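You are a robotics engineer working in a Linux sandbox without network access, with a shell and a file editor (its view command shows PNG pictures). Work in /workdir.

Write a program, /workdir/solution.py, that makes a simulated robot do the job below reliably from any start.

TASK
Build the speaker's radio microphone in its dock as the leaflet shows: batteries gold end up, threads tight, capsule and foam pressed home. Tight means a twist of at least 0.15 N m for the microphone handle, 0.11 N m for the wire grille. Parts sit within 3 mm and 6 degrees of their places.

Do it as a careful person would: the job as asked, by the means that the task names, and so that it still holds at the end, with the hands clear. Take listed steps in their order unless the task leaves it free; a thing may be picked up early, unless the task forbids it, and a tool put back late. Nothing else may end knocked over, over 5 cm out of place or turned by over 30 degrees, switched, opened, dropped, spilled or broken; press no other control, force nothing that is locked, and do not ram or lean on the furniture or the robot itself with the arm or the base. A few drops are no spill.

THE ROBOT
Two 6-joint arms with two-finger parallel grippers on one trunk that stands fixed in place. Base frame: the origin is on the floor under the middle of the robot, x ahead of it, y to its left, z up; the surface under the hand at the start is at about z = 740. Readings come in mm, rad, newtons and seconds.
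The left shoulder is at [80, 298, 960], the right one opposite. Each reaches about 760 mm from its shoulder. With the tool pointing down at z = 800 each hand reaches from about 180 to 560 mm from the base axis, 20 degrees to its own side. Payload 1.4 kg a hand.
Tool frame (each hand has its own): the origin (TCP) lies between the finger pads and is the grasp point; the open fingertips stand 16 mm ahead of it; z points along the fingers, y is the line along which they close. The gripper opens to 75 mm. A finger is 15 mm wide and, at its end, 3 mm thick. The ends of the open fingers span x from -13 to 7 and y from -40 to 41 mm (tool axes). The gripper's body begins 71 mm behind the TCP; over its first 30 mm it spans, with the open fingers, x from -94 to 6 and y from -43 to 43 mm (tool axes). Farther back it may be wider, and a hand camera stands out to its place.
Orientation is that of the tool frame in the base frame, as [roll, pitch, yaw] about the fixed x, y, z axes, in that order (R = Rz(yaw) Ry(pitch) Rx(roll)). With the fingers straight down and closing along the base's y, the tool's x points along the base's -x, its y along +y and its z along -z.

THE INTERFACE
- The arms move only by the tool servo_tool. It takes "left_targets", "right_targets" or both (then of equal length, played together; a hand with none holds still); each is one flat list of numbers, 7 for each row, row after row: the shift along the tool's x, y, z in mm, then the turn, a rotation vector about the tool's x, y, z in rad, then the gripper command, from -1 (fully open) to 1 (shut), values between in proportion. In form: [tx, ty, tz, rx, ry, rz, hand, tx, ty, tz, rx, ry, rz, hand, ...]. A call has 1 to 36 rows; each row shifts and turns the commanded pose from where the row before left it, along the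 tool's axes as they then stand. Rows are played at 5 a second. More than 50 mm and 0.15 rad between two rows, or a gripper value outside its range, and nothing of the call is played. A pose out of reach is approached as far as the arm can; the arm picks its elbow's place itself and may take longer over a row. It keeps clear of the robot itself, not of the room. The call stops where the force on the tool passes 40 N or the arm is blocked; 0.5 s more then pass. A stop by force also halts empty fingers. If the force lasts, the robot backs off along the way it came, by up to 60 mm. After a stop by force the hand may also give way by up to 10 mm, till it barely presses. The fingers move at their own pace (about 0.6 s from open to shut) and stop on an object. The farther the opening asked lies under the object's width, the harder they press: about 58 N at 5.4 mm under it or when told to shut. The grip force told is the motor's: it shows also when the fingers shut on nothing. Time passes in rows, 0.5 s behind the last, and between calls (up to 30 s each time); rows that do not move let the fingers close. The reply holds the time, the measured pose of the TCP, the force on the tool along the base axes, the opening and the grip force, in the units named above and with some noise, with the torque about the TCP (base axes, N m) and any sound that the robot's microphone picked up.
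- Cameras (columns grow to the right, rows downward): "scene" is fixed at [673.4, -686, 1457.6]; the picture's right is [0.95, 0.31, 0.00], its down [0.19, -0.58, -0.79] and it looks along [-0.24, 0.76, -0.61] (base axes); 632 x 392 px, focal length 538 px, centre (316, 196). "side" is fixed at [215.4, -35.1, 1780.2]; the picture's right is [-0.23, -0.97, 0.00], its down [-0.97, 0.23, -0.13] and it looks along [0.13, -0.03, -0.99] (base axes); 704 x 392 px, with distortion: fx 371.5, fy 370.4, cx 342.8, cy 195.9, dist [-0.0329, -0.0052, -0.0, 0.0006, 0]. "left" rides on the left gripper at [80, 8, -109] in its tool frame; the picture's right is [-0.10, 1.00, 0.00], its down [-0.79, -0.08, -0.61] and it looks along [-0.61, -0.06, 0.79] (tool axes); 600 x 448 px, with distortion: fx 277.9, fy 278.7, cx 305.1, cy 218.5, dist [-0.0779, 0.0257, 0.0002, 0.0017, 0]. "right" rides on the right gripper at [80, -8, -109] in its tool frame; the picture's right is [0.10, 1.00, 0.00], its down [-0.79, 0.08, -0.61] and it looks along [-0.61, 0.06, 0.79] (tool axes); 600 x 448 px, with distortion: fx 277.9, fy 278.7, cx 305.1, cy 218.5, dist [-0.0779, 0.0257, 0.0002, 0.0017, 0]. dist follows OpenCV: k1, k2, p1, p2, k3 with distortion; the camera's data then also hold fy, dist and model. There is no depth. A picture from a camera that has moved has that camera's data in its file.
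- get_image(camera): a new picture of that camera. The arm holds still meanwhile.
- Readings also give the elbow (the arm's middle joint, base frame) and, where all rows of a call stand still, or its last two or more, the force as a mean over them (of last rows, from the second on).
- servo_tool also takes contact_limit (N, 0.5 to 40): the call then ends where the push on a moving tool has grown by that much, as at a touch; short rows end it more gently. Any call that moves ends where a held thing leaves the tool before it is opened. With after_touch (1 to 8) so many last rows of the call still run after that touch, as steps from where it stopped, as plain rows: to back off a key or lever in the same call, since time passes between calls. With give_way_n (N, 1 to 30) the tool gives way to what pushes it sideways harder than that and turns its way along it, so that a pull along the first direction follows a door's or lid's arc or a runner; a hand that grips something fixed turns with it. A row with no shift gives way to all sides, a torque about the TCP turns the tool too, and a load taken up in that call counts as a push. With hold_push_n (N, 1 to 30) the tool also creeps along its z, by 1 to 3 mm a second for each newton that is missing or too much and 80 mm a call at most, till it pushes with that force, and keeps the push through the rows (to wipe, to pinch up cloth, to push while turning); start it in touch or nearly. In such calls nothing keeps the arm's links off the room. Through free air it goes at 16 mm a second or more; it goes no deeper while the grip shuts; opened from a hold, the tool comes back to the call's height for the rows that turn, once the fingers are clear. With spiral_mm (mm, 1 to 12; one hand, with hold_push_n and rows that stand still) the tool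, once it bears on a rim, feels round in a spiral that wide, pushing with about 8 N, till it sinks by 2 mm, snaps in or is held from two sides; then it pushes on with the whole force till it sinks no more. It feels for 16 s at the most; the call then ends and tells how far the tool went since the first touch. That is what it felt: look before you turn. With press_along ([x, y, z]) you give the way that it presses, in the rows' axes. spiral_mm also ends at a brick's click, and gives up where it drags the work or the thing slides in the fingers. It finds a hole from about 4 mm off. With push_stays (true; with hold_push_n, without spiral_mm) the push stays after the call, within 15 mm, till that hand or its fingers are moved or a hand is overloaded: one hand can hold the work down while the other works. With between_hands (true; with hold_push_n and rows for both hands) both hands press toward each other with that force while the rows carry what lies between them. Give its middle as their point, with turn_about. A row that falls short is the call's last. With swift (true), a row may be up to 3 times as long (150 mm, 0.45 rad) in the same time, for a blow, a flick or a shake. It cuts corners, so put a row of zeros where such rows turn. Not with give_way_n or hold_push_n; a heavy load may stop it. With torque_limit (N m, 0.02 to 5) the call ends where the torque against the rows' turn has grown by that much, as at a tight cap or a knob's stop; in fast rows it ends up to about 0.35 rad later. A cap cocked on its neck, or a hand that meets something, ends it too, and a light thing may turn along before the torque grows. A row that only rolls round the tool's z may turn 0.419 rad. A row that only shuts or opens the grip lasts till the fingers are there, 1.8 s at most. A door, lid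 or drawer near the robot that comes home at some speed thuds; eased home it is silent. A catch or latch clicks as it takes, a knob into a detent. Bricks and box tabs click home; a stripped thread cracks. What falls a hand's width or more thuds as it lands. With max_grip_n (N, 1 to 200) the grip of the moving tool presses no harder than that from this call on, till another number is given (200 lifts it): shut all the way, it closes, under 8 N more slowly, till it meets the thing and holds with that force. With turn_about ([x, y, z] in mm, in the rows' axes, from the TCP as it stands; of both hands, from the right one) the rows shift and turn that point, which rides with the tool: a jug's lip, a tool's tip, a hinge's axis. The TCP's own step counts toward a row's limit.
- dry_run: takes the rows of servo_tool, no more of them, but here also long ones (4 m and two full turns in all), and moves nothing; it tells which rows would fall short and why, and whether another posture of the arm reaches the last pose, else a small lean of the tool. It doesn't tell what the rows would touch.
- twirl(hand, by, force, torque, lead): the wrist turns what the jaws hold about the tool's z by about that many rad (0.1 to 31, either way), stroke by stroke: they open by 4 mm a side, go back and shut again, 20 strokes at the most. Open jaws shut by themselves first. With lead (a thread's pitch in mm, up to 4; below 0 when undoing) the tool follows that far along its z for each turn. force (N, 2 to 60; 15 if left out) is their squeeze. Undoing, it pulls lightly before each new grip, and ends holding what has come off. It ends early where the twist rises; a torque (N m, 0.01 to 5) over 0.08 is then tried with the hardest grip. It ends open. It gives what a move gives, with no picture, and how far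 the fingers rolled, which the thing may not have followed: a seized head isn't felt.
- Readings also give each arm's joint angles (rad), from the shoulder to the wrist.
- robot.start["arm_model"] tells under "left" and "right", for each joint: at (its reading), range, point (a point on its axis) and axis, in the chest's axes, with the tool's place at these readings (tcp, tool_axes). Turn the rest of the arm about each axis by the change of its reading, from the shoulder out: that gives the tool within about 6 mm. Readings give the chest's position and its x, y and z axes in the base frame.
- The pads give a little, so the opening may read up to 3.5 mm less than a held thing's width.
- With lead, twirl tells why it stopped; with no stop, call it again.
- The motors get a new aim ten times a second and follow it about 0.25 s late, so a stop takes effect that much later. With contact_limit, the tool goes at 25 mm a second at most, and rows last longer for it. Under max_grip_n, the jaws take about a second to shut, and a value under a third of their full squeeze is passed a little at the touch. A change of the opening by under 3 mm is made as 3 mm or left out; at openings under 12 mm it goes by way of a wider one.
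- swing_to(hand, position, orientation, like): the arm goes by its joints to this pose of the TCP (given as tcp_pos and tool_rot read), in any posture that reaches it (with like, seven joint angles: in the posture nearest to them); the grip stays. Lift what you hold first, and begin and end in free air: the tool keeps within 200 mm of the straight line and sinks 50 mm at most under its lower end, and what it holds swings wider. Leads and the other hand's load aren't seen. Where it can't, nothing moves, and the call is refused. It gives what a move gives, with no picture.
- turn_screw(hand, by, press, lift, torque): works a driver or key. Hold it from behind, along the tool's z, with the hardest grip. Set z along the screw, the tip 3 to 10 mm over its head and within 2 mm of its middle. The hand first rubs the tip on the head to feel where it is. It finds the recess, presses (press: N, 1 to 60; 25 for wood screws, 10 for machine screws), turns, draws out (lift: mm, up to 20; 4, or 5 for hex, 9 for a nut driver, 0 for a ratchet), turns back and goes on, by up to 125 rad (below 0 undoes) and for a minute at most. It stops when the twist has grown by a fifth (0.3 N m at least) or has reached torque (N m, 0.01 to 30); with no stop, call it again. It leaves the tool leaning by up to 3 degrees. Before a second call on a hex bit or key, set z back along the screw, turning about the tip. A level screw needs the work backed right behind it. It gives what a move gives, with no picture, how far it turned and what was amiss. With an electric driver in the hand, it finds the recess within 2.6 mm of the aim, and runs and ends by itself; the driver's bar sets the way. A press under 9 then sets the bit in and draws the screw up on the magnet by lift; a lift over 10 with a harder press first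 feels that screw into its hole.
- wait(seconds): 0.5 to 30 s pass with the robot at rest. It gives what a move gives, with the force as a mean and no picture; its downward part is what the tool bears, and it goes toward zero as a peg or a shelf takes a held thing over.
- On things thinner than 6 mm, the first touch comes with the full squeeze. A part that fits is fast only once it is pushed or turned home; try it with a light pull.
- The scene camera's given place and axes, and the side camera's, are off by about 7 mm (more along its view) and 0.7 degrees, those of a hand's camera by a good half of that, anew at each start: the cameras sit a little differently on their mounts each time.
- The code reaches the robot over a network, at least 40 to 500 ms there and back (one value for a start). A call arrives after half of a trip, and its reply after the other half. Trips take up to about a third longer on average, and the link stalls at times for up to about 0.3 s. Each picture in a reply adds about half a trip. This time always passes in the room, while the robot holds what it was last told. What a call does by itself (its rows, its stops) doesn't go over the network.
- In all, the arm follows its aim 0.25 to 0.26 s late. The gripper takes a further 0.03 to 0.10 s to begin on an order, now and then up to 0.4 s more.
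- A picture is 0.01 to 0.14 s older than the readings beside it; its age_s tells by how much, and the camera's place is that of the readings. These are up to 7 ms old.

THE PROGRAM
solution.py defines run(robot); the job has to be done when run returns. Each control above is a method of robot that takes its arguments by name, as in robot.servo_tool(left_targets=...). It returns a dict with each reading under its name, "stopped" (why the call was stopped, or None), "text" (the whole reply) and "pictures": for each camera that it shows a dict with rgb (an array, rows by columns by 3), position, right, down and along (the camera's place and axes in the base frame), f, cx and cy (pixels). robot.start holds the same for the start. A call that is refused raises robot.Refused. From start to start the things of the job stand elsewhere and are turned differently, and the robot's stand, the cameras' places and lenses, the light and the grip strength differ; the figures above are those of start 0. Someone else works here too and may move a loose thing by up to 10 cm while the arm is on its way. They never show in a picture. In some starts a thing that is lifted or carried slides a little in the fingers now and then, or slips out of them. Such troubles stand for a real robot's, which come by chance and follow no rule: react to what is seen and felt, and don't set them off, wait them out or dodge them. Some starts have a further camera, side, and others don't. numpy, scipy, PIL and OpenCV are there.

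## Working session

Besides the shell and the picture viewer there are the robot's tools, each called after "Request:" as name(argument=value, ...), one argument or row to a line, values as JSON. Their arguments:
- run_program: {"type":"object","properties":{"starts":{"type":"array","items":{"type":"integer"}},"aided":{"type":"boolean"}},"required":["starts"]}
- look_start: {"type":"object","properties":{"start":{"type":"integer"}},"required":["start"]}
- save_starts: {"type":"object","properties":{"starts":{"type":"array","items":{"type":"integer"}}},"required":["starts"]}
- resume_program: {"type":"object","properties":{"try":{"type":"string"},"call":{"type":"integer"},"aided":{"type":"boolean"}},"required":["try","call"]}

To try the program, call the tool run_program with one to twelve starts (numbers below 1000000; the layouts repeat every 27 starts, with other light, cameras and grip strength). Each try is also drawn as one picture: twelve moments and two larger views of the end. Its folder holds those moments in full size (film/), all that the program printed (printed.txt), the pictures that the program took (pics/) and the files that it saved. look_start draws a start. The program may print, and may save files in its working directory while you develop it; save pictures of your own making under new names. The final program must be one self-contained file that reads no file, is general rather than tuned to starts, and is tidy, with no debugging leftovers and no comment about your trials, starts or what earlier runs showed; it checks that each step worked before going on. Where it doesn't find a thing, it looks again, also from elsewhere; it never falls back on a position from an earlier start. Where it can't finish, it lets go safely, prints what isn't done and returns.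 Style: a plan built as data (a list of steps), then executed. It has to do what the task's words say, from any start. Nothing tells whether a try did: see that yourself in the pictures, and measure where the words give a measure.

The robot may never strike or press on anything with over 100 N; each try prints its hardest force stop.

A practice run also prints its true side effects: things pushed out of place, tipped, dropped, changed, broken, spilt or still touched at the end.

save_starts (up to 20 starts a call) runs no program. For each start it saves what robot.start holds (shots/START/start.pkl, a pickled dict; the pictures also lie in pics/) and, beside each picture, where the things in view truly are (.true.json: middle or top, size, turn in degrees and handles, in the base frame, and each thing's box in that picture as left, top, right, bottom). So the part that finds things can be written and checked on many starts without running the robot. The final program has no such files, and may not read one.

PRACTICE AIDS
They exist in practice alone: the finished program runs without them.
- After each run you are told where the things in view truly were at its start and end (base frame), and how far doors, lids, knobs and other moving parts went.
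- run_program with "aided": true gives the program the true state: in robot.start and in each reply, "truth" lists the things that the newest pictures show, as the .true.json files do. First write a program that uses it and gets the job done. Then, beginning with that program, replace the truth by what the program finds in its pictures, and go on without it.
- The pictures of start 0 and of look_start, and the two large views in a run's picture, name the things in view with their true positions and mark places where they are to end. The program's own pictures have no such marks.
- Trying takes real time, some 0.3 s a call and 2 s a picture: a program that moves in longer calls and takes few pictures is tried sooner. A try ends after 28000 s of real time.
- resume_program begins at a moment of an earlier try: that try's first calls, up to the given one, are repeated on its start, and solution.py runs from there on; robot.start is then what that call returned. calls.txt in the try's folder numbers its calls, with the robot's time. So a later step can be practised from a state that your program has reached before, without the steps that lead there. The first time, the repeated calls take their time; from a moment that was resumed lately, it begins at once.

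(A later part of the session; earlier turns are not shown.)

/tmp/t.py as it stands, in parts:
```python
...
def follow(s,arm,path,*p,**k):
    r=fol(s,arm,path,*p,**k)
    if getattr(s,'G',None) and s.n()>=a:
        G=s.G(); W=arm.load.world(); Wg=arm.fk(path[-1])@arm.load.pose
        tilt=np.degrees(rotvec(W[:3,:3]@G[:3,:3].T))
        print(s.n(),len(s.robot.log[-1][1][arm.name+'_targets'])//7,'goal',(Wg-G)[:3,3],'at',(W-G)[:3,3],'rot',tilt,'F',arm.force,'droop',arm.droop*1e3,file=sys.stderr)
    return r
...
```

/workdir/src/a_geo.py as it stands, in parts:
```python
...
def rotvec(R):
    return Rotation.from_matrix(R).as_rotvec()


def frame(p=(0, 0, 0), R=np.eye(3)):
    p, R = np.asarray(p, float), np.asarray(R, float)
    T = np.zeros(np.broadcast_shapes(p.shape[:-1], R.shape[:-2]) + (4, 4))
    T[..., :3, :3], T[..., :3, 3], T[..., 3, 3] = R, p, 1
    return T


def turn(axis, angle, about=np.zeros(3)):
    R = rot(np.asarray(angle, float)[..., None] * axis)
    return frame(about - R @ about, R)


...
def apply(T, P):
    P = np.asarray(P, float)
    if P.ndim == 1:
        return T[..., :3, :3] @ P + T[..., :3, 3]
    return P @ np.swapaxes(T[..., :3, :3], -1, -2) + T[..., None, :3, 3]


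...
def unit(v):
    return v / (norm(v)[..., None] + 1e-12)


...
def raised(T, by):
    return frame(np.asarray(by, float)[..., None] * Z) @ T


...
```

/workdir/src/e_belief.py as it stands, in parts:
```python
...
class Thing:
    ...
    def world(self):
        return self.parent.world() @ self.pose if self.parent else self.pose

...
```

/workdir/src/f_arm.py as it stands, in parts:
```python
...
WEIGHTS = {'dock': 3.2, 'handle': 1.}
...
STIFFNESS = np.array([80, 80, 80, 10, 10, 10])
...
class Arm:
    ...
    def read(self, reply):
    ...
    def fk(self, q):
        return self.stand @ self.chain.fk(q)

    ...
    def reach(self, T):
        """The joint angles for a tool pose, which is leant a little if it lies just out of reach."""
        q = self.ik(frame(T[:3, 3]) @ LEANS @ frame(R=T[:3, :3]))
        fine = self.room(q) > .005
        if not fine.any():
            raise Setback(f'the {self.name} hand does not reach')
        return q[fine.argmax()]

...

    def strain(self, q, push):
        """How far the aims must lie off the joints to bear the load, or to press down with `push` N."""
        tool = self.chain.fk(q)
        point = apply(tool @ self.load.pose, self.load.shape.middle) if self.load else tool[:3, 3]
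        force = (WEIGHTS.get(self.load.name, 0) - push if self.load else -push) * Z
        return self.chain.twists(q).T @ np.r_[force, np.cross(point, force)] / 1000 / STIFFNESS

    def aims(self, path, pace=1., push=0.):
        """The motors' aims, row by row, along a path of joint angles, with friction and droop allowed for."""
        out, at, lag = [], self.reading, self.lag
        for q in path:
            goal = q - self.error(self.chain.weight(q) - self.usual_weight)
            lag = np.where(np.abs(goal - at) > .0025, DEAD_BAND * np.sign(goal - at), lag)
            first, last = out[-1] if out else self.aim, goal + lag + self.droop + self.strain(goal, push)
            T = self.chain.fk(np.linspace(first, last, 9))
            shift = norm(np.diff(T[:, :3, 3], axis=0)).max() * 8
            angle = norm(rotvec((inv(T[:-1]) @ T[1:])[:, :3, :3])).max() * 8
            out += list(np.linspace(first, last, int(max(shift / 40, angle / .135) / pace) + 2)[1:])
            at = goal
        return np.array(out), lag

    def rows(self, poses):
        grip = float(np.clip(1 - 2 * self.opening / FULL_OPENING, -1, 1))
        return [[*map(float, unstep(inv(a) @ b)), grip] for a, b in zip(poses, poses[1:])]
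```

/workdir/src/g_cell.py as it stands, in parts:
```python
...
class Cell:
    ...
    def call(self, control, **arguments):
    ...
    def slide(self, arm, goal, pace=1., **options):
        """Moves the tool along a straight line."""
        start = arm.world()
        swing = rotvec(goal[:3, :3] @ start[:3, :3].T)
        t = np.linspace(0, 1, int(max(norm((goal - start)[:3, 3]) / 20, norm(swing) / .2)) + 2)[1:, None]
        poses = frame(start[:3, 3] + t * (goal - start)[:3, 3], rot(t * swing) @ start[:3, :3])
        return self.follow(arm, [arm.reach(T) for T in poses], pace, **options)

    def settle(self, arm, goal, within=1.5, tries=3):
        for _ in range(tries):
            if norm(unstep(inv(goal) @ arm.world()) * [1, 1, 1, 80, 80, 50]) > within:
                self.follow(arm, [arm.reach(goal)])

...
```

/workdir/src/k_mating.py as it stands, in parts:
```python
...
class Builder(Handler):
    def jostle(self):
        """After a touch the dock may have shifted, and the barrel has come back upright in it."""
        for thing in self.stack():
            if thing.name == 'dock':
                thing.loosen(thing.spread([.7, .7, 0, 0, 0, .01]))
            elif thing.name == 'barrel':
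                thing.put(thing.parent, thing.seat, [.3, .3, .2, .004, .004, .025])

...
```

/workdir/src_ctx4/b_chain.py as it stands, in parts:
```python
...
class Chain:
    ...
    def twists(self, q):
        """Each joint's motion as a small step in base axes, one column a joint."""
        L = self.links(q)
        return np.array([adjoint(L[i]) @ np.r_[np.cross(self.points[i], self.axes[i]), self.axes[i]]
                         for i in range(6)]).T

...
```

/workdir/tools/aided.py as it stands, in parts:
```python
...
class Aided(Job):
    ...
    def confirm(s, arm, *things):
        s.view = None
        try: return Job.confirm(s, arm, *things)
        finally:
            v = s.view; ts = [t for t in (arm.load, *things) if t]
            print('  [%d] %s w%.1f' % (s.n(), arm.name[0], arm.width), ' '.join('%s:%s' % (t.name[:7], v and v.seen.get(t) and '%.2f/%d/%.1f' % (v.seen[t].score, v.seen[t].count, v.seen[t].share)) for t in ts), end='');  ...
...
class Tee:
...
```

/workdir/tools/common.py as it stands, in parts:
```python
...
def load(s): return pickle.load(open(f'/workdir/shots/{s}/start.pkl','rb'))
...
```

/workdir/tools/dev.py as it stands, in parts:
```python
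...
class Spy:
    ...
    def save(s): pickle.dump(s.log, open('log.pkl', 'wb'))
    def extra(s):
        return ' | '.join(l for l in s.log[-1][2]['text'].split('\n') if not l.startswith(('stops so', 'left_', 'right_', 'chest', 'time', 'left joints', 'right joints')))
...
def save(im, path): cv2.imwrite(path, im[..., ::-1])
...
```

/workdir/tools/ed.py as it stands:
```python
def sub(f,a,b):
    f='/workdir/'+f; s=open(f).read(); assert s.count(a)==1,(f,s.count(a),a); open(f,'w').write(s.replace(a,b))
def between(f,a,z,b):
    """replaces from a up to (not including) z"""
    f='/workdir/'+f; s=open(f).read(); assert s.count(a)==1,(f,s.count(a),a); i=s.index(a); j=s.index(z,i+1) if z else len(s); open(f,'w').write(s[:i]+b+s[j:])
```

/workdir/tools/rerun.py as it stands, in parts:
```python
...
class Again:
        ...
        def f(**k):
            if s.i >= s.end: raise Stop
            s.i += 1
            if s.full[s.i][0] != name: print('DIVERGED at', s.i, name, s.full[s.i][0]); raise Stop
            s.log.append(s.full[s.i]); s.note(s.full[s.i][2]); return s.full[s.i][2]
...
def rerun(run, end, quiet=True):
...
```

```bash
cd /workdir; cat >> tools/rerun.py <<'EOF'
_checkpoint = checkpoint
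def resume(robot, run, call):
    """the cell as it was after that call, now on the live robot"""
    c = rerun(run, call); sys.stdout = Tee(); spy = Spy(robot); spy.base = call; spy.T.update(c.robot.T); c.robot = spy
    del c.look, c.views, c.survey, c.measure_field; globals()['checkpoint'] = _checkpoint
    return c, spy
def guarded(f):
    def run(robot):
        try: f(robot)
        except Exception: print('Traceback ' + traceback.format_exc()[-1200:])
    return run
EOF
cat > solution.py <<'EOF'
exec(open('/workdir/tools/rerun.py').read())
@guarded
def run(robot):
    c, spy = resume(robot, '027_start1', 135); arm = c.arms[1]; thing = arm.load; host = c.things[1]
    seat = frame([-7.98, 0, 39]); G = lambda: host.world() @ seat
    seat = seat @ turn(Z, rotvec((inv(G()) @ thing.world())[:3, :3])[2])
    tool = lambda h, s=(0, 0): frame([*s, h]) @ host.world() @ seat @ inv(thing.pose)
    at = lambda: (thing.world() - G())[:3, 3]
    for k, (off, push, wide) in enumerate([((0, 0), 4, 4), ((1.5, 0), 4, 4), ((-1.5, 0), 4, 4), ((0, 2), 4, 4), ((0, -2), 8, 4), ((1.5, 1.5), 8, 4), ((-2, 1), 2, 4), ((0, 0), 2, 3)]):
        c.slide(arm, tool(42, off), .3); c.settle(arm, tool(42, off), 1.3, 2); c.confirm(arm, c.things[0]); a = at(); t = spy.log[-2][2]['time']
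        r = c.call('servo_tool', right_targets=arm.rows([frame()] * 2)[0], hold_push_n=push, spiral_mm=wide, press_along=(arm.told[:3, :3].T @ -Z).tolist())
        print(off, push, 'from', a, 'to', at(), 'F', arm.force, '%.1fs' % (r['time'] - t), r['stopped'], spy.extra()[:400])
        arm.aim = arm.reading; c.jostle()
        c.slide(arm, raised(arm.world(), 42 - at()[2]), .2, free=False)
    spy.save()
EOF
```

```text
(no output)
```

Request:
resume_program(
  try="027_start1",
  call=135,
  aided=true,
)

```text
start 1: the program ran to its end; ended at 381 s after 48 calls; force stops 0; side effects: rm cell0 is still touched; picture: runs/028_start1/film.png
truly, at the start (base frame, mm): microphone dock middle [669.0, -142.0, 755.0], turned -149.0 degrees; battery barrel middle [555.0, 180.0, 778.0], turned -165.0 degrees; slim battery middle [394.0, -258.0, 765.0], turned 100.0 degrees; slim battery middle [550.0, -275.0, 765.0], turned 34.0 degrees; six-sided ring middle [649.0, 67.0, 744.0], turned -90.0 degrees; channel ring middle [514.0, -145.0, 744.0], turned 77.0 degrees; microphone handle middle [438.0, -104.0, 760.0], turned 70.0 degrees; microphone capsule middle [419.0, 59.0, 751.0], turned 176.0 degrees; wire grille middle [496.0, -307.0, 766.0], turned 2.0 degrees; foam windscreen middle [681.0, -325.0, 763.0], turned -81.0 degrees; pizza box left front ear middle [415.0, 374.0, 741.0], turned to -0.0 degrees (shut 90.0, open 0.0); pizza box left side middle [415.0, 491.0, 741.0], turned to 0.0 degrees (shut 90.0, open 0.0); capsule holder middle [498.0, -222.0, 748.0], turned -90.0 degrees; pizza box front wall middle [526.0, 374.0, 741.0], turned to -0.0 degrees (shut 90.0, open 0.0); pizza box left back ear middle [415.0, 607.0,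 741.0], turned to 0.0 degrees (shut 90.0, open 0.0); pizza box wall top middle [526.0, 346.0, 741.0], turned to -0.0 degrees (shut 90.0, open 0.0)
truly, at the end (base frame, mm): microphone dock middle [402.0, -312.0, 755.0], turned -133.0 degrees; battery barrel middle [402.0, -311.0, 788.0], turned 48.0 degrees; slim battery middle [413.0, -314.0, 854.0], turned -3.0 degrees; slim battery middle [406.0, -305.0, 814.0], turned 177.0 degrees; six-sided ring middle [649.0, 67.0, 744.0], turned -90.0 degrees; channel ring middle [514.0, -145.0, 744.0], turned 77.0 degrees; microphone handle middle [438.0, -104.0, 760.0], turned 70.0 degrees; microphone capsule middle [419.0, 59.0, 751.0], turned 176.0 degrees; wire grille middle [496.0, -307.0, 766.0], turned 2.0 degrees; foam windscreen middle [681.0, -325.0, 763.0], turned -81.0 degrees; capsule holder middle [498.0, -222.0, 748.0], turned -90.0 degrees; folded blue t-shirt middle [489.0, -587.0, 769.0], turned -89.0 degrees; folded blue t-shirt middle [485.0, -585.0, 749.0], turned -91.0 degrees; pizza box left side middle [415.0, 491.0, 741.0], turned to 0.0 degrees (shut 90.0, open 0.0); pizza box left front ear middle [415.0, 374.0, 741.0], turned to -0.0 degrees (shut 90.0, open 0.0); pizza box left back ear middle [415.0, 607.0, 741.0], turned to 0.0 degrees (shut 90.0, open 0.0)
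truly, parts that move: pizza box left front ear turns from 90 (shut) to 0 (open) degrees: -0 at the start, -0 to -0 on the way, -0 at the end; pizza box left side turns from 90 (shut) to 0 (open) degrees: 0 at the start, 0 to 0 on the way, 0 at the end; pizza box front wall turns from 90 (shut) to 0 (open) degrees: -0 at the start, -0 to -0 on the way, -0 at the end; pizza box left back ear turns from 90 (shut) to 0 (open) degrees: 0 at the start, 0 to 0 on the way, 0 at the end; pizza box wall top turns from 90 (shut) to 0 (open) degrees: -0 at the start, -0 to -0 on the way, -0 at the end; pizza box inner wall turns from 90 (shut) to 0 (open) degrees: 0 at the start, 0 to 0 on the way, 0 at the end; pizza box right front ear turns from 90 (shut) to 0 (open) degrees: -0 at the start, -0 to -0 on the way, -0 at the end
```

```bash
cd /workdir; cat $(ls -d runs/* | tail -1)/out.txt | grep -v '^  \['
```

```text
(0, 0) 4 from [-9.3 -7.6 39.5] to [-7.6 -7.7 36.9] F [-0.6 -0.6  6. ] 18.9s None the right tool went since the first touch: [0.8, 0.1, -0.1]
(1.5, 0) 4 from [-5.1 -5.7 39.9] to [-7.  -7.1 37.6] F [-1.3 -3.1  4.4] 17.9s None the right tool went since the first touch: [-5.3, -2.7, -1.8]
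(-1.5, 0) 4 from [-5.9 -2.8 42.9] to [ 33.2  33.8 -30. ] F [-0.1  0.4  2.3] 18.7s None the right tool went since the first touch: [34.0, 27.0, -70.9]
(0, 2) 4 from [13.9  1.6 44.1] to [13.9  0.3 38.2] F [ 0.9 -2.   4.7] 18.1s None the right tool went since the first touch: [-0.3, -0.2, -0.4]
(0, -2) 8 from [ 9.4 -6.4 40.8] to [11.1 -5.5 37.2] F [ 2.2 -2.   8.6] 18.1s None the right tool went since the first touch: [1.2, 1.3, -1.4]
(1.5, 1.5) 8 from [ 5.4 -8.8 40.4] to [ 5.7 -7.9 38.4] F [ 2.3 -2.1  8.8] 18.0s None the right tool went since the first touch: [0.3, 0.8, -0.5]
   [41] stopped: stopped in row 1 (right hand): it sank and bears again, or is held from two sides; the commanded pose is now the measured one
(-2, 1) 2 from [-20.5  -0.7  39.1] to [-14.2 -12.7  28.8] F [ 0.5 -0.1 -0.2] 14.8s stopped in row 1 (right hand): it sank and bears again, or is held from two sides; the commanded pose is now the measured one the right tool went since the first touch: [3.0, -12.0, -7.0] | stopped in row 1 (right hand): it sank and bears again, or is held from two sides; the commanded pose is now the measured one
   [47] stopped: stopped in row 1 (right hand): it sank and bears again, or is held from two sides; the commanded pose is now the measured one
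(0, 0) 2 from [10.3 -5.  48.5] to [11.2 -9.4 37.5] F [ 1.1 -0.3 -0.2] 8.2s stopped in row 1 (right hand): it sank and bears again, or is held from two sides; the commanded pose is now the measured one the right tool went since the first touch: [1.2, -3.1, -11.0] | stopped in row 1 (right hand): it sank and bears again, or is held from two sides; the commanded pose is now the measured one
```

```bash
cd /workdir; sed -i 's/frame(\[-7.98, 0, 39\])/frame([7.98, 0, 39])/' solution.py
```

```text
(no output)
```

Request:
resume_program(
  try="027_start1",
  call=135,
  aided=true,
)

```text
start 1: the program ran to its end; ended at 375 s after 47 calls; force stops 0; side effects: rm cell0 is still touched; picture: runs/029_start1/film.png
truly, at the start (base frame, mm): microphone dock middle [669.0, -142.0, 755.0], turned -149.0 degrees; battery barrel middle [555.0, 180.0, 778.0], turned -165.0 degrees; slim battery middle [394.0, -258.0, 765.0], turned 100.0 degrees; slim battery middle [550.0, -275.0, 765.0], turned 34.0 degrees; six-sided ring middle [649.0, 67.0, 744.0], turned -90.0 degrees; channel ring middle [514.0, -145.0, 744.0], turned 77.0 degrees; microphone handle middle [438.0, -104.0, 760.0], turned 70.0 degrees; microphone capsule middle [419.0, 59.0, 751.0], turned 176.0 degrees; wire grille middle [496.0, -307.0, 766.0], turned 2.0 degrees; foam windscreen middle [681.0, -325.0, 763.0], turned -81.0 degrees; pizza box left front ear middle [415.0, 374.0, 741.0], turned to -0.0 degrees (shut 90.0, open 0.0); pizza box left side middle [415.0, 491.0, 741.0], turned to 0.0 degrees (shut 90.0, open 0.0); capsule holder middle [498.0, -222.0, 748.0], turned -90.0 degrees; pizza box front wall middle [526.0, 374.0, 741.0], turned to -0.0 degrees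 (shut 90.0, open 0.0); pizza box left back ear middle [415.0, 607.0, 741.0], turned to 0.0 degrees (shut 90.0, open 0.0); pizza box wall top middle [526.0, 346.0, 741.0], turned to -0.0 degrees (shut 90.0, open 0.0)
truly, at the end (base frame, mm): microphone dock middle [401.0, -331.0, 755.0], turned -136.0 degrees; battery barrel middle [401.0, -331.0, 788.0], turned 44.0 degrees; slim battery middle [394.0, -338.0, 859.0], turned 7.0 degrees; slim battery middle [407.0, -326.0, 813.0], turned -50.0 degrees; six-sided ring middle [649.0, 67.0, 744.0], turned -90.0 degrees; channel ring middle [514.0, -145.0, 744.0], turned 77.0 degrees; microphone handle middle [438.0, -104.0, 760.0], turned 70.0 degrees; microphone capsule middle [419.0, 59.0, 751.0], turned 176.0 degrees; wire grille middle [496.0, -307.0, 766.0], turned 2.0 degrees; foam windscreen middle [681.0, -325.0, 763.0], turned -81.0 degrees; capsule holder middle [498.0, -222.0, 748.0], turned -90.0 degrees; folded blue t-shirt middle [489.0, -587.0, 769.0], turned -89.0 degrees; folded blue t-shirt middle [485.0, -585.0, 749.0], turned -91.0 degrees; pizza box left side middle [415.0, 491.0, 741.0], turned to 0.0 degrees (shut 90.0, open 0.0); pizza box left front ear middle [415.0, 374.0, 741.0], turned to -0.0 degrees (shut 90.0, open 0.0); pizza box left back ear middle [415.0, 607.0, 741.0], turned to 0.0 degrees (shut 90.0, open 0.0)
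truly, parts that move: pizza box left front ear turns from 90 (shut) to 0 (open) degrees: -0 at the start, -0 to -0 on the way, -0 at the end; pizza box left side turns from 90 (shut) to 0 (open) degrees: 0 at the start, 0 to 0 on the way, 0 at the end; pizza box front wall turns from 90 (shut) to 0 (open) degrees: -0 at the start, -0 to -0 on the way, -0 at the end; pizza box left back ear turns from 90 (shut) to 0 (open) degrees: 0 at the start, 0 to 0 on the way, 0 at the end; pizza box wall top turns from 90 (shut) to 0 (open) degrees: -0 at the start, -0 to -0 on the way, -0 at the end
```

```bash
cd /workdir; cat $(ls -d runs/* | tail -1)/out.txt | grep -v '^  ' | cut -c1-200
```

```text
(0, 0) 4 from [-1.   0.6 41.7] to [ 2.2  0.5 37.4] F [-0.8  0.5  4.3] 18.0s None the right tool went since the first touch: [0.2, 0.5, 0.0]
(1.5, 0) 4 from [ 2.1 -0.2 37.7] to [ 2.3 -1.1 36.9] F [-0.5  1.4  3.9] 17.6s None the right tool went since the first touch: [0.3, 0.4, 0.0]
(-1.5, 0) 4 from [-2.1  0.2 41.9] to [ 0.3  0.1 20.5] F [-1.5  0.2  4.1] 19.4s None the right tool went since the first touch: [0.5, 0.5, -0.6]
(0, 2) 4 from [ 0.4  1.7 41.2] to [ 1.3 -0.3 37.2] F [-2.2  1.1  4.4] 18.2s None the right tool went since the first touch: [-0.2, 0.2, 0.1]
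(0, -2) 8 from [-0.  -1.9 41.2] to [ 5.  -2.2 37. ] F [-0.3  0.5 10.1] 18.5s None the right tool went since the first touch: [0.2, 0.4, -0.1]
(1.5, 1.5) 8 from [ 0.1  1.5 42. ] to [ 3.3  1.  36.4] F [-0.6 -0.4  9.7] 18.5s None the right tool went since the first touch: [0.3, 0.4, -0.1]
(-2, 1) 2 from [-3.1  2.3 40.4] to [ 0.3 -0.  22.1] F [ 0.4  0.3 -0.5] 10.8s stopped in row 1 (right hand): it sank and bears again, or is held from two sides; the commanded pose is now the measured o
(0, 0) 2 from [ 1.8 -2.2 45.2] to [-0.  -1.5 21.8] F [ 0.  -0.5 -0.5] 12.4s stopped in row 1 (right hand): it sank and bears again, or is held from two sides; the commanded pose is now the measured on
```

```bash
cd /workdir; cat > /tmp/e.py <<'EOF'
exec(open('/workdir/tools/ed.py').read())
between('src/f_arm.py', "    def strain(self, q, push):", "    def aims(", '''    def strain(self, q, push):
        """How far the aims must lie off the joints to bear the load and to push with that force, N."""
        tool = self.chain.fk(q)
        pose, middle = (tool @ self.load.pose, self.load.shape.middle) if self.load else (tool, np.zeros(3))
        lift = WEIGHTS.get(self.load and self.load.name, 0) * Z
        wrench = np.r_[lift + push, np.cross(apply(pose, middle), lift) + np.cross(pose[:3, 3], push)]
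        return self.chain.twists(q).T @ wrench / 1000 / STIFFNESS

''')
sub('src/f_arm.py', """        for q in path:
            goal""", """        pushes = np.broadcast_to(push if np.ndim(push) else -push * Z, (len(path), 3))
        for q, push in zip(path, pushes):
            goal""")
sub('src/f_arm.py', "with friction and droop allowed for.\"\"\"", "with friction and droop allowed for.\n\n        `push` is a force downward, or a force vector for each point of the path.\n        \"\"\"")
EOF
python3 /tmp/e.py
cat > tools/peck.py <<'EOF'
exec(open('/workdir/tools/rerun.py').read())
def trial(robot, run, call, host, seat, mouth, r, variants, n=10, socket=1):
    c, spy = resume(robot, run, call); arm = next(a for a in c.arms if a.load); thing = arm.load; host = c.things[host]
    seat = frame(seat); G = lambda: host.world() @ seat
    seat = seat @ turn(Z, rotvec((inv(G()) @ thing.world())[:3, :3])[2])
    at = lambda: (thing.world() - G())[:3, 3]
    out = unit((G()[:3, 3] - arm.base.pose[:3, 3]) * [1, 1, 0])
    def tool(h, s=np.zeros(3), lean=np.zeros(3)):
        W = G(); return frame(W[:3, 3] + s + h * Z, rot(np.cross(Z, lean)) @ W[:3, :3]) @ inv(thing.pose)
    for name, th, off, side, push, ang in variants:
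        d = turn(Z, ang)[:3, :3] @ out; bias = np.zeros(3); hits = ''; lands = []
        for k in range(n):
            top = mouth + 3 + r * th
            if k % 5 == 0:
                T = tool(top + 1, off * d * socket, th * d); c.slide(arm, T, .3); c.settle(arm, T, 1.3, 2); c.confirm(arm, c.things[0])
            s = off * d * socket + bias
            path = [tool(top, s, th * d), tool(top, s, th * d), tool(mouth + 1, s, th * d), tool(mouth - 1, s, th * d), tool(mouth - 1, s, th * d)]; F = [0 * Z] * 4 + [-push * Z]
            c.follow(arm, [arm.reach(T) for T in path], .2, free=False, push=np.array(F))
            a = at(); lands.append(a[:2]); h = 'H' if a[2] < mouth - 2.8 else '.'
            if h == '.':
                bias -= .3 * (a - off * d * socket) * [1, 1, 0]
                if name == 'B':
                    path = [tool(mouth - 1, x * d * socket, th * d) for x in (-1, 0, 1, 2)]; F = [-push * Z + f * side * d * socket for f in (.25, .5, .75, 1)]
                if name == 'C':
                    A = np.arange(1, 17) * np.pi / 4; path = [tool(mouth - 1, 0 * d, side * (turn(Z, x)[:3, :3] @ d)) for x in A]; F = [-push * Z] * len(A)
                if name != 'A':
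                    c.follow(arm, [arm.reach(T) for T in path], .5, free=False, push=np.array(F)); b = at(); h = 'h' if b[2] < mouth - 2.8 else '.'
            print('   ', name, k, a, at(), arm.force)
            hits += h; c.jostle()
            if h != '.': c.slide(arm, tool(top, 0 * d, th * d), .3, free=False)
        print(name, th, off, side, push, ang, hits, 'land mean', np.mean(lands, 0), 'sd', np.std(lands, 0), tr(spy, 'dock'))
    spy.save()
EOF
cat > solution.py <<'EOF'
exec(open('/workdir/tools/peck.py').read())
run = guarded(lambda robot: trial(robot, '027_start1', 135, 1, [7.98, 0, 39], 38, 6.7,
  [('A', 0, 0, 0, 1.5, 0), ('A', .1, -.4, 0, 1.5, 0), ('B', .16, -1.2, 2, 2, 0), ('B', .16, -1.2, 2, 2, 1.57), ('C', .1, 0, .1, 1.5, 0)]))
EOF
```

```text
(no output)
```

Request:
resume_program(
  try="027_start1",
  call=135,
  aided=true,
)

```text
start 1: the program ran to its end; ended at 424 s after 135 calls; force stops 0; side effects: rm cell0 is still touched; picture: runs/030_start1/film.png
truly, at the start (base frame, mm): microphone dock middle [669.0, -142.0, 755.0], turned -149.0 degrees; battery barrel middle [555.0, 180.0, 778.0], turned -165.0 degrees; slim battery middle [394.0, -258.0, 765.0], turned 100.0 degrees; slim battery middle [550.0, -275.0, 765.0], turned 34.0 degrees; six-sided ring middle [649.0, 67.0, 744.0], turned -90.0 degrees; channel ring middle [514.0, -145.0, 744.0], turned 77.0 degrees; microphone handle middle [438.0, -104.0, 760.0], turned 70.0 degrees; microphone capsule middle [419.0, 59.0, 751.0], turned 176.0 degrees; wire grille middle [496.0, -307.0, 766.0], turned 2.0 degrees; foam windscreen middle [681.0, -325.0, 763.0], turned -81.0 degrees; pizza box left front ear middle [415.0, 374.0, 741.0], turned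 to -0.0 degrees (shut 90.0, open 0.0); pizza box left side middle [415.0, 491.0, 741.0], turned to 0.0 degrees (shut 90.0, open 0.0); capsule holder middle [498.0, -222.0, 748.0], turned -90.0 degrees; pizza box front wall middle [526.0, 374.0, 741.0], turned to -0.0 degrees (shut 90.0, open 0.0); pizza box left back ear middle [415.0, 607.0, 741.0], turned to 0.0 degrees (shut 90.0, open 0.0); pizza box wall top middle [526.0, 346.0, 741.0], turned to -0.0 degrees (shut 90.0, open 0.0)
truly, at the end (base frame, mm): microphone dock middle [401.0, -331.0, 755.0], turned -136.0 degrees; battery barrel middle [401.0, -331.0, 788.0], turned 44.0 degrees; slim battery middle [398.0, -337.0, 856.0], turned 4.0 degrees; six-sided ring middle [649.0, 67.0, 744.0], turned -90.0 degrees; channel ring middle [514.0, -145.0, 744.0], turned 77.0 degrees; microphone handle middle [438.0, -104.0, 760.0], turned 70.0 degrees; microphone capsule middle [419.0, 59.0, 751.0], turned 176.0 degrees; wire grille middle [496.0, -307.0, 766.0], turned 2.0 degrees; foam windscreen middle [681.0, -325.0, 763.0], turned -81.0 degrees; capsule holder middle [498.0, -222.0, 748.0], turned -90.0 degrees; folded blue t-shirt middle [489.0, -587.0, 769.0], turned -89.0 degrees; folded blue t-shirt middle [485.0, -585.0, 749.0], turned -91.0 degrees; pizza box left side middle [415.0, 491.0, 741.0], turned to 0.0 degrees (shut 90.0, open 0.0); pizza box left front ear middle [415.0, 374.0, 741.0], turned to -0.0 degrees (shut 90.0, open 0.0); pizza box left back ear middle [415.0, 607.0, 741.0], turned to 0.0 degrees (shut 90.0, open 0.0); pizza box middle [526.0, 491.0, 741.0], turned 0.0 degrees
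truly, parts that move: pizza box left front ear turns from 90 (shut) to 0 (open) degrees: -0 at the start, -0 to -0 on the way, -0 at the end; pizza box left side turns from 90 (shut) to 0 (open) degrees: 0 at the start, 0 to 0 on the way, 0 at the end; pizza box front wall turns from 90 (shut) to 0 (open) degrees: -0 at the start, -0 to -0 on the way, -0 at the end; pizza box left back ear turns from 90 (shut) to 0 (open) degrees: 0 at the start, 0 to 0 on the way, 0 at the end; pizza box wall top turns from 90 (shut) to 0 (open) degrees: -0 at the start, -0 to -0 on the way, -0 at the end
```

```bash
cd /workdir; cat $(ls -d runs/* | tail -1)/out.txt | grep -v '^  \[' | cut -c1-200
```

```text
    A 0 [ 2.5  0.1 37.2] [ 2.5  0.1 37.2] [-0.4 -0.1  2.9]
    A 1 [-0.8  0.7 32.7] [-0.8  0.7 32.7] [-1.6  0.3 -0.3]
    A 2 [-0.9 -1.  32.9] [-0.9 -1.  32.9] [-0.8  0.6 -0.4]
    A 3 [ 1.7 -0.4 37.3] [ 1.7 -0.4 37.3] [-1.1  0.3  4.6]
    A 4 [-0.3  1.  33.4] [-0.3  1.  33.4] [ 1.3 -0.2  0.2]
    A 5 [-0.7  0.2 34.3] [-0.7  0.2 34.3] [ 0.6 -0.1  0.4]
    A 6 [-1.  -0.3 33.4] [-1.  -0.3 33.4] [-0.3  0.   0.1]
    A 7 [-1.1 -0.3 33.8] [-1.1 -0.3 33.8] [ 0.  -0.2 -0.5]
    A 8 [-1.2 -0.3 33.4] [-1.2 -0.3 33.4] [ 1.2 -0.5 -0.3]
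    A 9 [-0.6  0.  34. ] [-0.6  0.  34. ] [-0.3 -0.3  0.2]
A 0 0 0 1.5 0 .HH.HHHHHH land mean [-0.2 -0. ] sd [1.2 0.5] dock [401.0, -331.0] z740.0 t0 y-136
    A 0 [ 1.3 -0.  37.9] [ 1.3 -0.  37.9] [ 0.9 -0.7  3.9]
    A 1 [-0.1  0.  35.1] [-0.1  0.  35.1] [ 0.3  0.5 -0.1]
    A 2 [-0.6  0.  34.3] [-0.6  0.  34.3] [ 0.1 -1.  -0.4]
    A 3 [-1.1 -0.  33.5] [-1.1 -0.  33.5] [-1.   0.3  0. ]
    A 4 [ 0.9 -0.3 37.7] [ 0.9 -0.3 37.7] [-1.1 -0.8  3.3]
    A 5 [-0.3  0.6 34.7] [-0.3  0.6 34.7] [ 0.2 -0.2  0.1]
    A 6 [-0.3  0.4 34.2] [-0.3  0.4 34.2] [-0.1  1.  -0.1]
    A 7 [-0.7  0.2 33.3] [-0.7  0.2 33.3] [-0.6 -0.7 -0.1]
    A 8 [-0.7 -0.5 32.8] [-0.7 -0.5 32.8] [-0.1  0.   0. ]
    A 9 [-0.4 -0.  33.3] [-0.4 -0.  33.3] [-0.4 -0.3  0.1]
A 0.1 -0.4 0 1.5 0 .HHH.HHHHH land mean [-0.2  0. ] sd [0.7 0.3] dock [401.0, -331.0] z740.0 t0 y-136
    B 0 [ 1.9  0.3 38.4] [11.5 -2.  38.6] [-0.2 -0.5  2. ]
    B 1 [-1.1  0.6 34.4] [-1.1  0.6 34.4] [-0.7 -0.4  0.3]
    B 2 [-0.7  0.3 34.1] [-0.7  0.3 34.1] [-0.6  0.6  0.2]
    B 3 [-0.6  0.4 34.2] [-0.6  0.4 34.2] [-0.6  1.  -0.3]
    B 4 [-0.5  0.4 34.4] [-0.5  0.4 34.4] [ 0.1 -0.5  0.2]
    B 5 [-1.9  0.9 31.9] [-1.9  0.9 31.9] [0.3 0.4 0. ]
    B 6 [-1.3 -0.7 31.6] [-1.3 -0.7 31.6] [0.2 0.2 0.4]
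    B 7 [-0.7  0.8 31. ] [-0.7  0.8 31. ] [-0.4  0.3 -0.5]
    B 8 [-2.1  0.3 32.3] [-2.1  0.3 32.3] [-1.1  0.1 -0.3]
    B 9 [-2.4  0.8 31.1] [-2.4  0.8 31.1] [0.2 0.2 0.1]
B 0.16 -1.2 2 2 0 .HHHHHHHHH land mean [-0.9  0.4] sd [1.1 0.4] dock [401.0, -331.0] z740.0 t0 y-136
    B 0 [ 0.3 -1.6 37. ] [-1.3  6.6 33.2] [ 0.2 -1.9  0.5]
    B 1 [ 0.3 -0.5 36.9] [-0.9  6.8 32. ] [-1.  -1.9  0.5]
    B 2 [-1.4 -1.  32.1] [-1.4 -1.  32.1] [0.1 0.1 0.7]
    B 3 [-0.4 -1.5 36.4] [-0.3  6.3 35.6] [ 0.3 -1.5  0.5]
    B 4 [-1.6 -1.3 32.2] [-1.6 -1.3 32.2] [-0.5  0.4  0.3]
    B 5 [ 0.1 -0.3 33.7] [ 0.1 -0.3 33.7] [-0.7  0.6  0.8]
    B 6 [ 0.4  0.4 33.7] [ 0.4  0.4 33.7] [-1.9  0.1  0.4]
    B 7 [ 0.4 -1.6 33.8] [ 0.4 -1.6 33.8] [-0.7  1.1 -0.8]
    B 8 [ 0.1 -1.1 33.7] [ 0.1 -1.1 33.7] [-0.1  0.1  0.7]
    B 9 [-1.4 -0.7 33.3] [-1.4 -0.7 33.3] [0.7 1.1 0.2]
B 0.16 -1.2 2 2 1.57 hhH.HHHHHH land mean [-0.3 -0.9] sd [0.8 0.6] dock [401.0, -331.0] z740.0 t0 y-136
    C 0 [ 1.3 -0.1 37.5] [ 0.4  0.1 33.3] [-0.8  0.2 -0.5]
    C 1 [ 0.2  0.5 35.3] [-0.1  0.6 34.6] [-1.4  0.1  0.8]
    C 2 [ 1.1 -0.4 37.4] [ 0.1  0.3 34.3] [-0.7 -0.6  0.3]
    C 3 [-0.6  0.5 35.1] [-0.6  0.5 35.1] [0.1 0.  0.2]
    C 4 [ 0.1  0.1 35.8] [-0.7  0.8 32.9] [-0.8 -0.4 -0.3]
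    C 5 [ 0.1  0.3 34.5] [ 0.1  0.3 34.5] [ 0.5 -0.8  0.3]
    C 6 [ 0.2  1.2 35.3] [-0.1  0.6 34.5] [-1.7  0.2  0. ]
    C 7 [ 0.  -0.4 33.1] [ 0.  -0.4 33.1] [ 0.4 -0.3  0.2]
    C 8 [ 1.3 -1.7 37. ] [-0.3  0.2 33.6] [-0.9 -0.2 -0.7]
    C 9 [-0.1  0.3 34.7] [-0.1  0.3 34.7] [-0.3  0.7 -0.1]
C 0.1 0 0.1 1.5 0 hhhHhHhHhH land mean [0.4 0. ] sd [0.6 0.7] dock [401.0, -331.0] z740.0 t0 y-136
```

```bash
cd /workdir
python3 - <<'EOF'
import pickle
L=pickle.load(open('/workdir/runs/027_start1/log.pkl','rb'))
for i in list(range(306,312))+list(range(322,345)):
    n,k,r=L[i]
    if n=='get_image': print(i,'img',[ (t['centre'],t['size']) for t in r['truth'] if 'six' in t['name']]); continue
    tg=k.get('left_targets') or k.get('right_targets'); s='left' if 'left_targets' in k else 'right'
    print(i,s,'ask %.1f'%((1-tg[-1])*37.5),k.get('max_grip_n'),r[s+'_gripper_width'],r[s+'_grip_force'],r[s+'_tcp_pos'],r['time'])
EOF
grep -n "six" runs/027_start1/out.txt | sed -n 14,40p | cut -c1-200
```

```text
306 img [([588.0, 58.0, 744.0], [44.0, 51.0, 9.0])]
307 left ask 66.0 None 65.9 0.1 [582.6, 53.0, 769.8] 505.1
308 left ask 66.0 None 65.9 0.1 [583.1, 52.5, 761.3] 506.1
309 left ask 42.5 20 40.7 2.4 [584.0, 51.6, 761.2] 507.9
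310 left ask 42.5 None 43.6 0.1 [582.1, 53.8, 798.3] 509.4
311 img [([587.0, 58.0, 744.0], [44.0, 51.0, 9.0])]
322 left ask 75.0 None 74.9 0.1 [438.8, 214.7, 833.2] 522.1
323 left ask 75.0 None 74.9 0.0 [438.2, 214.1, 852.5] 523.6
324 left ask 75.0 None 74.9 0.2 [397.9, 295.8, 870.1] 526.6
325 img [([587.0, 58.0, 744.0], [44.0, 51.0, 9.0])]
326 left ask 75.0 None 74.9 0.0 [347.5, 214.0, 872.5] 529.6
327 img [([587.0, 58.0, 744.0], [44.0, 51.0, 9.0])]
328 left ask 75.0 None 74.9 0.0 [386.9, 135.1, 860.3] 532.8
329 img [([587.0, 58.0, 744.0], [44.0, 51.0, 9.0])]
330 left ask 66.0 None 66.6 0.2 [584.5, 53.7, 799.7] 536.7
331 img [([587.0, 58.0, 744.0], [44.0, 51.0, 9.0])]
332 left ask 66.0 None 66.6 0.1 [580.8, 57.8, 769.3] 538.2
333 left ask 66.0 None 66.6 0.1 [579.2, 58.1, 760.9] 539.2
334 left ask 66.0 None 66.6 0.2 [587.0, 54.4, 763.2] 540.1
335 left ask 66.0 None 66.6 0.1 [584.8, 55.2, 761.4] 541.0
336 left ask 42.5 20 40.7 2.6 [584.2, 56.2, 761.0] 543.2
337 left ask 42.5 None 43.6 0.0 [583.3, 57.6, 798.4] 544.6
338 img [([586.0, 60.0, 744.0], [44.0, 51.0, 9.0])]
339 left ask 42.5 None 43.6 0.2 [582.2, 58.5, 814.6] 546.4
340 left ask 42.5 None 43.6 0.0 [437.0, 213.9, 798.6] 548.7
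341 img [([586.0, 60.0, 744.0], [44.0, 51.0, 9.0])]
342 left ask 42.5 None 43.6 0.1 [437.3, 213.7, 818.2] 550.4
343 left ask 42.5 None 43.6 0.1 [438.0, 212.1, 800.1] 551.3
344 img [([586.0, 60.0, 744.0], [44.0, 51.0, 9.0])]
103:While recovering, the six-sided ring is not where it should be.
105:STEP six-sided ring
106:  pick six-sided ring left cost 10.8 opening 66 direct False
107:  [321] l w65.9 six-sid:None six-sid:None    six-sided ring est [432.1 219.4 819.7] tilt 30.8 yaw 19 | true [587.0, 58.0, 744.0] tilt 0 yaw -88.0 z [740.0, 749.0]
108:Setback: the six-sided ring has slipped out.
112:STEP six-sided ring
113:  pick six-sided ring left cost 11.6 opening 66 direct False
114:  [331] l w66.6 six-sid:0.86/210/1.0    six-sided ring est [584.2  61.5 744. ] tilt 0.1 yaw 33 | true [587.0, 58.0, 744.0] tilt 0 yaw -88.0 z [740.0, 749.0]
115:  [338] l w43.6 six-sid:0.00/196/0.9    six-sided ring est [582.9  62.6 780.9] tilt 0.2 yaw 33 | true [586.0, 60.0, 744.0] tilt 0 yaw -89.0 z [740.0, 749.0]
116:Setback: the six-sided ring is not where it should be.
117:  [341] l w43.6 six-sid:0.00/196/0.9    six-sided ring est [435.  217.3 782.1] tilt 0.2 yaw 15 | true [586.0, 60.0, 744.0] tilt 0 yaw -89.0 z [740.0, 749.0]
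118:While recovering, the six-sided ring is not where it should be.
119:  [344] l w43.6 six-sid:0.00/197/0.9    six-sided ring est [437.  215.6 784.3] tilt 0.2 yaw 15 | true [586.0, 60.0, 744.0] tilt 0 yaw -89.0 z [740.0, 749.0]
120:While recovering, the six-sided ring is not where it should be.
121:  [347] l w43.6 six-sid:0.00/197/0.9    six-sided ring est [434.6 215.8 784.3] tilt 0.3 yaw 15 | true [586.0, 60.0, 744.0] tilt 0 yaw -89.0 z [740.0, 749.0]
122:While recovering, the six-sided ring is not where it should be.
124:STEP six-sided ring
125:  pick six-sided ring left cost 10.8 opening 66 direct False
126:  [348] l w65.9 six-sid:None six-sid:None    six-sided ring est [429.8 217.4 822.4] tilt 30.6 yaw 19 | true [586.0, 60.0, 744.0] tilt 0 yaw -89.0 z [740.0, 749.0]
127:Setback: the six-sided ring has slipped out.
131:STEP six-sided ring
132:  pick six-sided ring left cost 11.6 opening 66 direct False
133:  [358] l w66.6 six-sid:0.84/212/1.0    six-sided ring est [583.7  62.5 744. ] tilt 0.1 yaw 32 | true [586.0, 60.0, 744.0] tilt 0 yaw -89.0 z [740.0, 749.0]
134:  [363] l w41.0 six-sid:0.71/194/0.9    six-sided ring est [581.7  62.3 781.1] tilt 0.4 yaw 32 | true [585.0, 59.0, 781.0] tilt 0 yaw -88.0 z [776.0, 785.0]
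135:  [365] l w41.0 six-sid:0.67/196/0.9    six-sided ring est [398.3 -94.6 782.7] tilt 0.4 yaw -15 | true [400.0, -96.0, 782.0] tilt 1 yaw -135.0 z [777.0, 787.0]
136:  [371] l w60.1 six-sid:0.88/209/1.0    six-sided ring est [400.7 -96.7 744.1] tilt 0.1 yaw -15 | true [402.0, -98.0, 744.0] tilt 0 yaw -136.0 z [740.0, 749.0]
137:  pick six-sided ring right cost 2.6 opening 66 direct True
```

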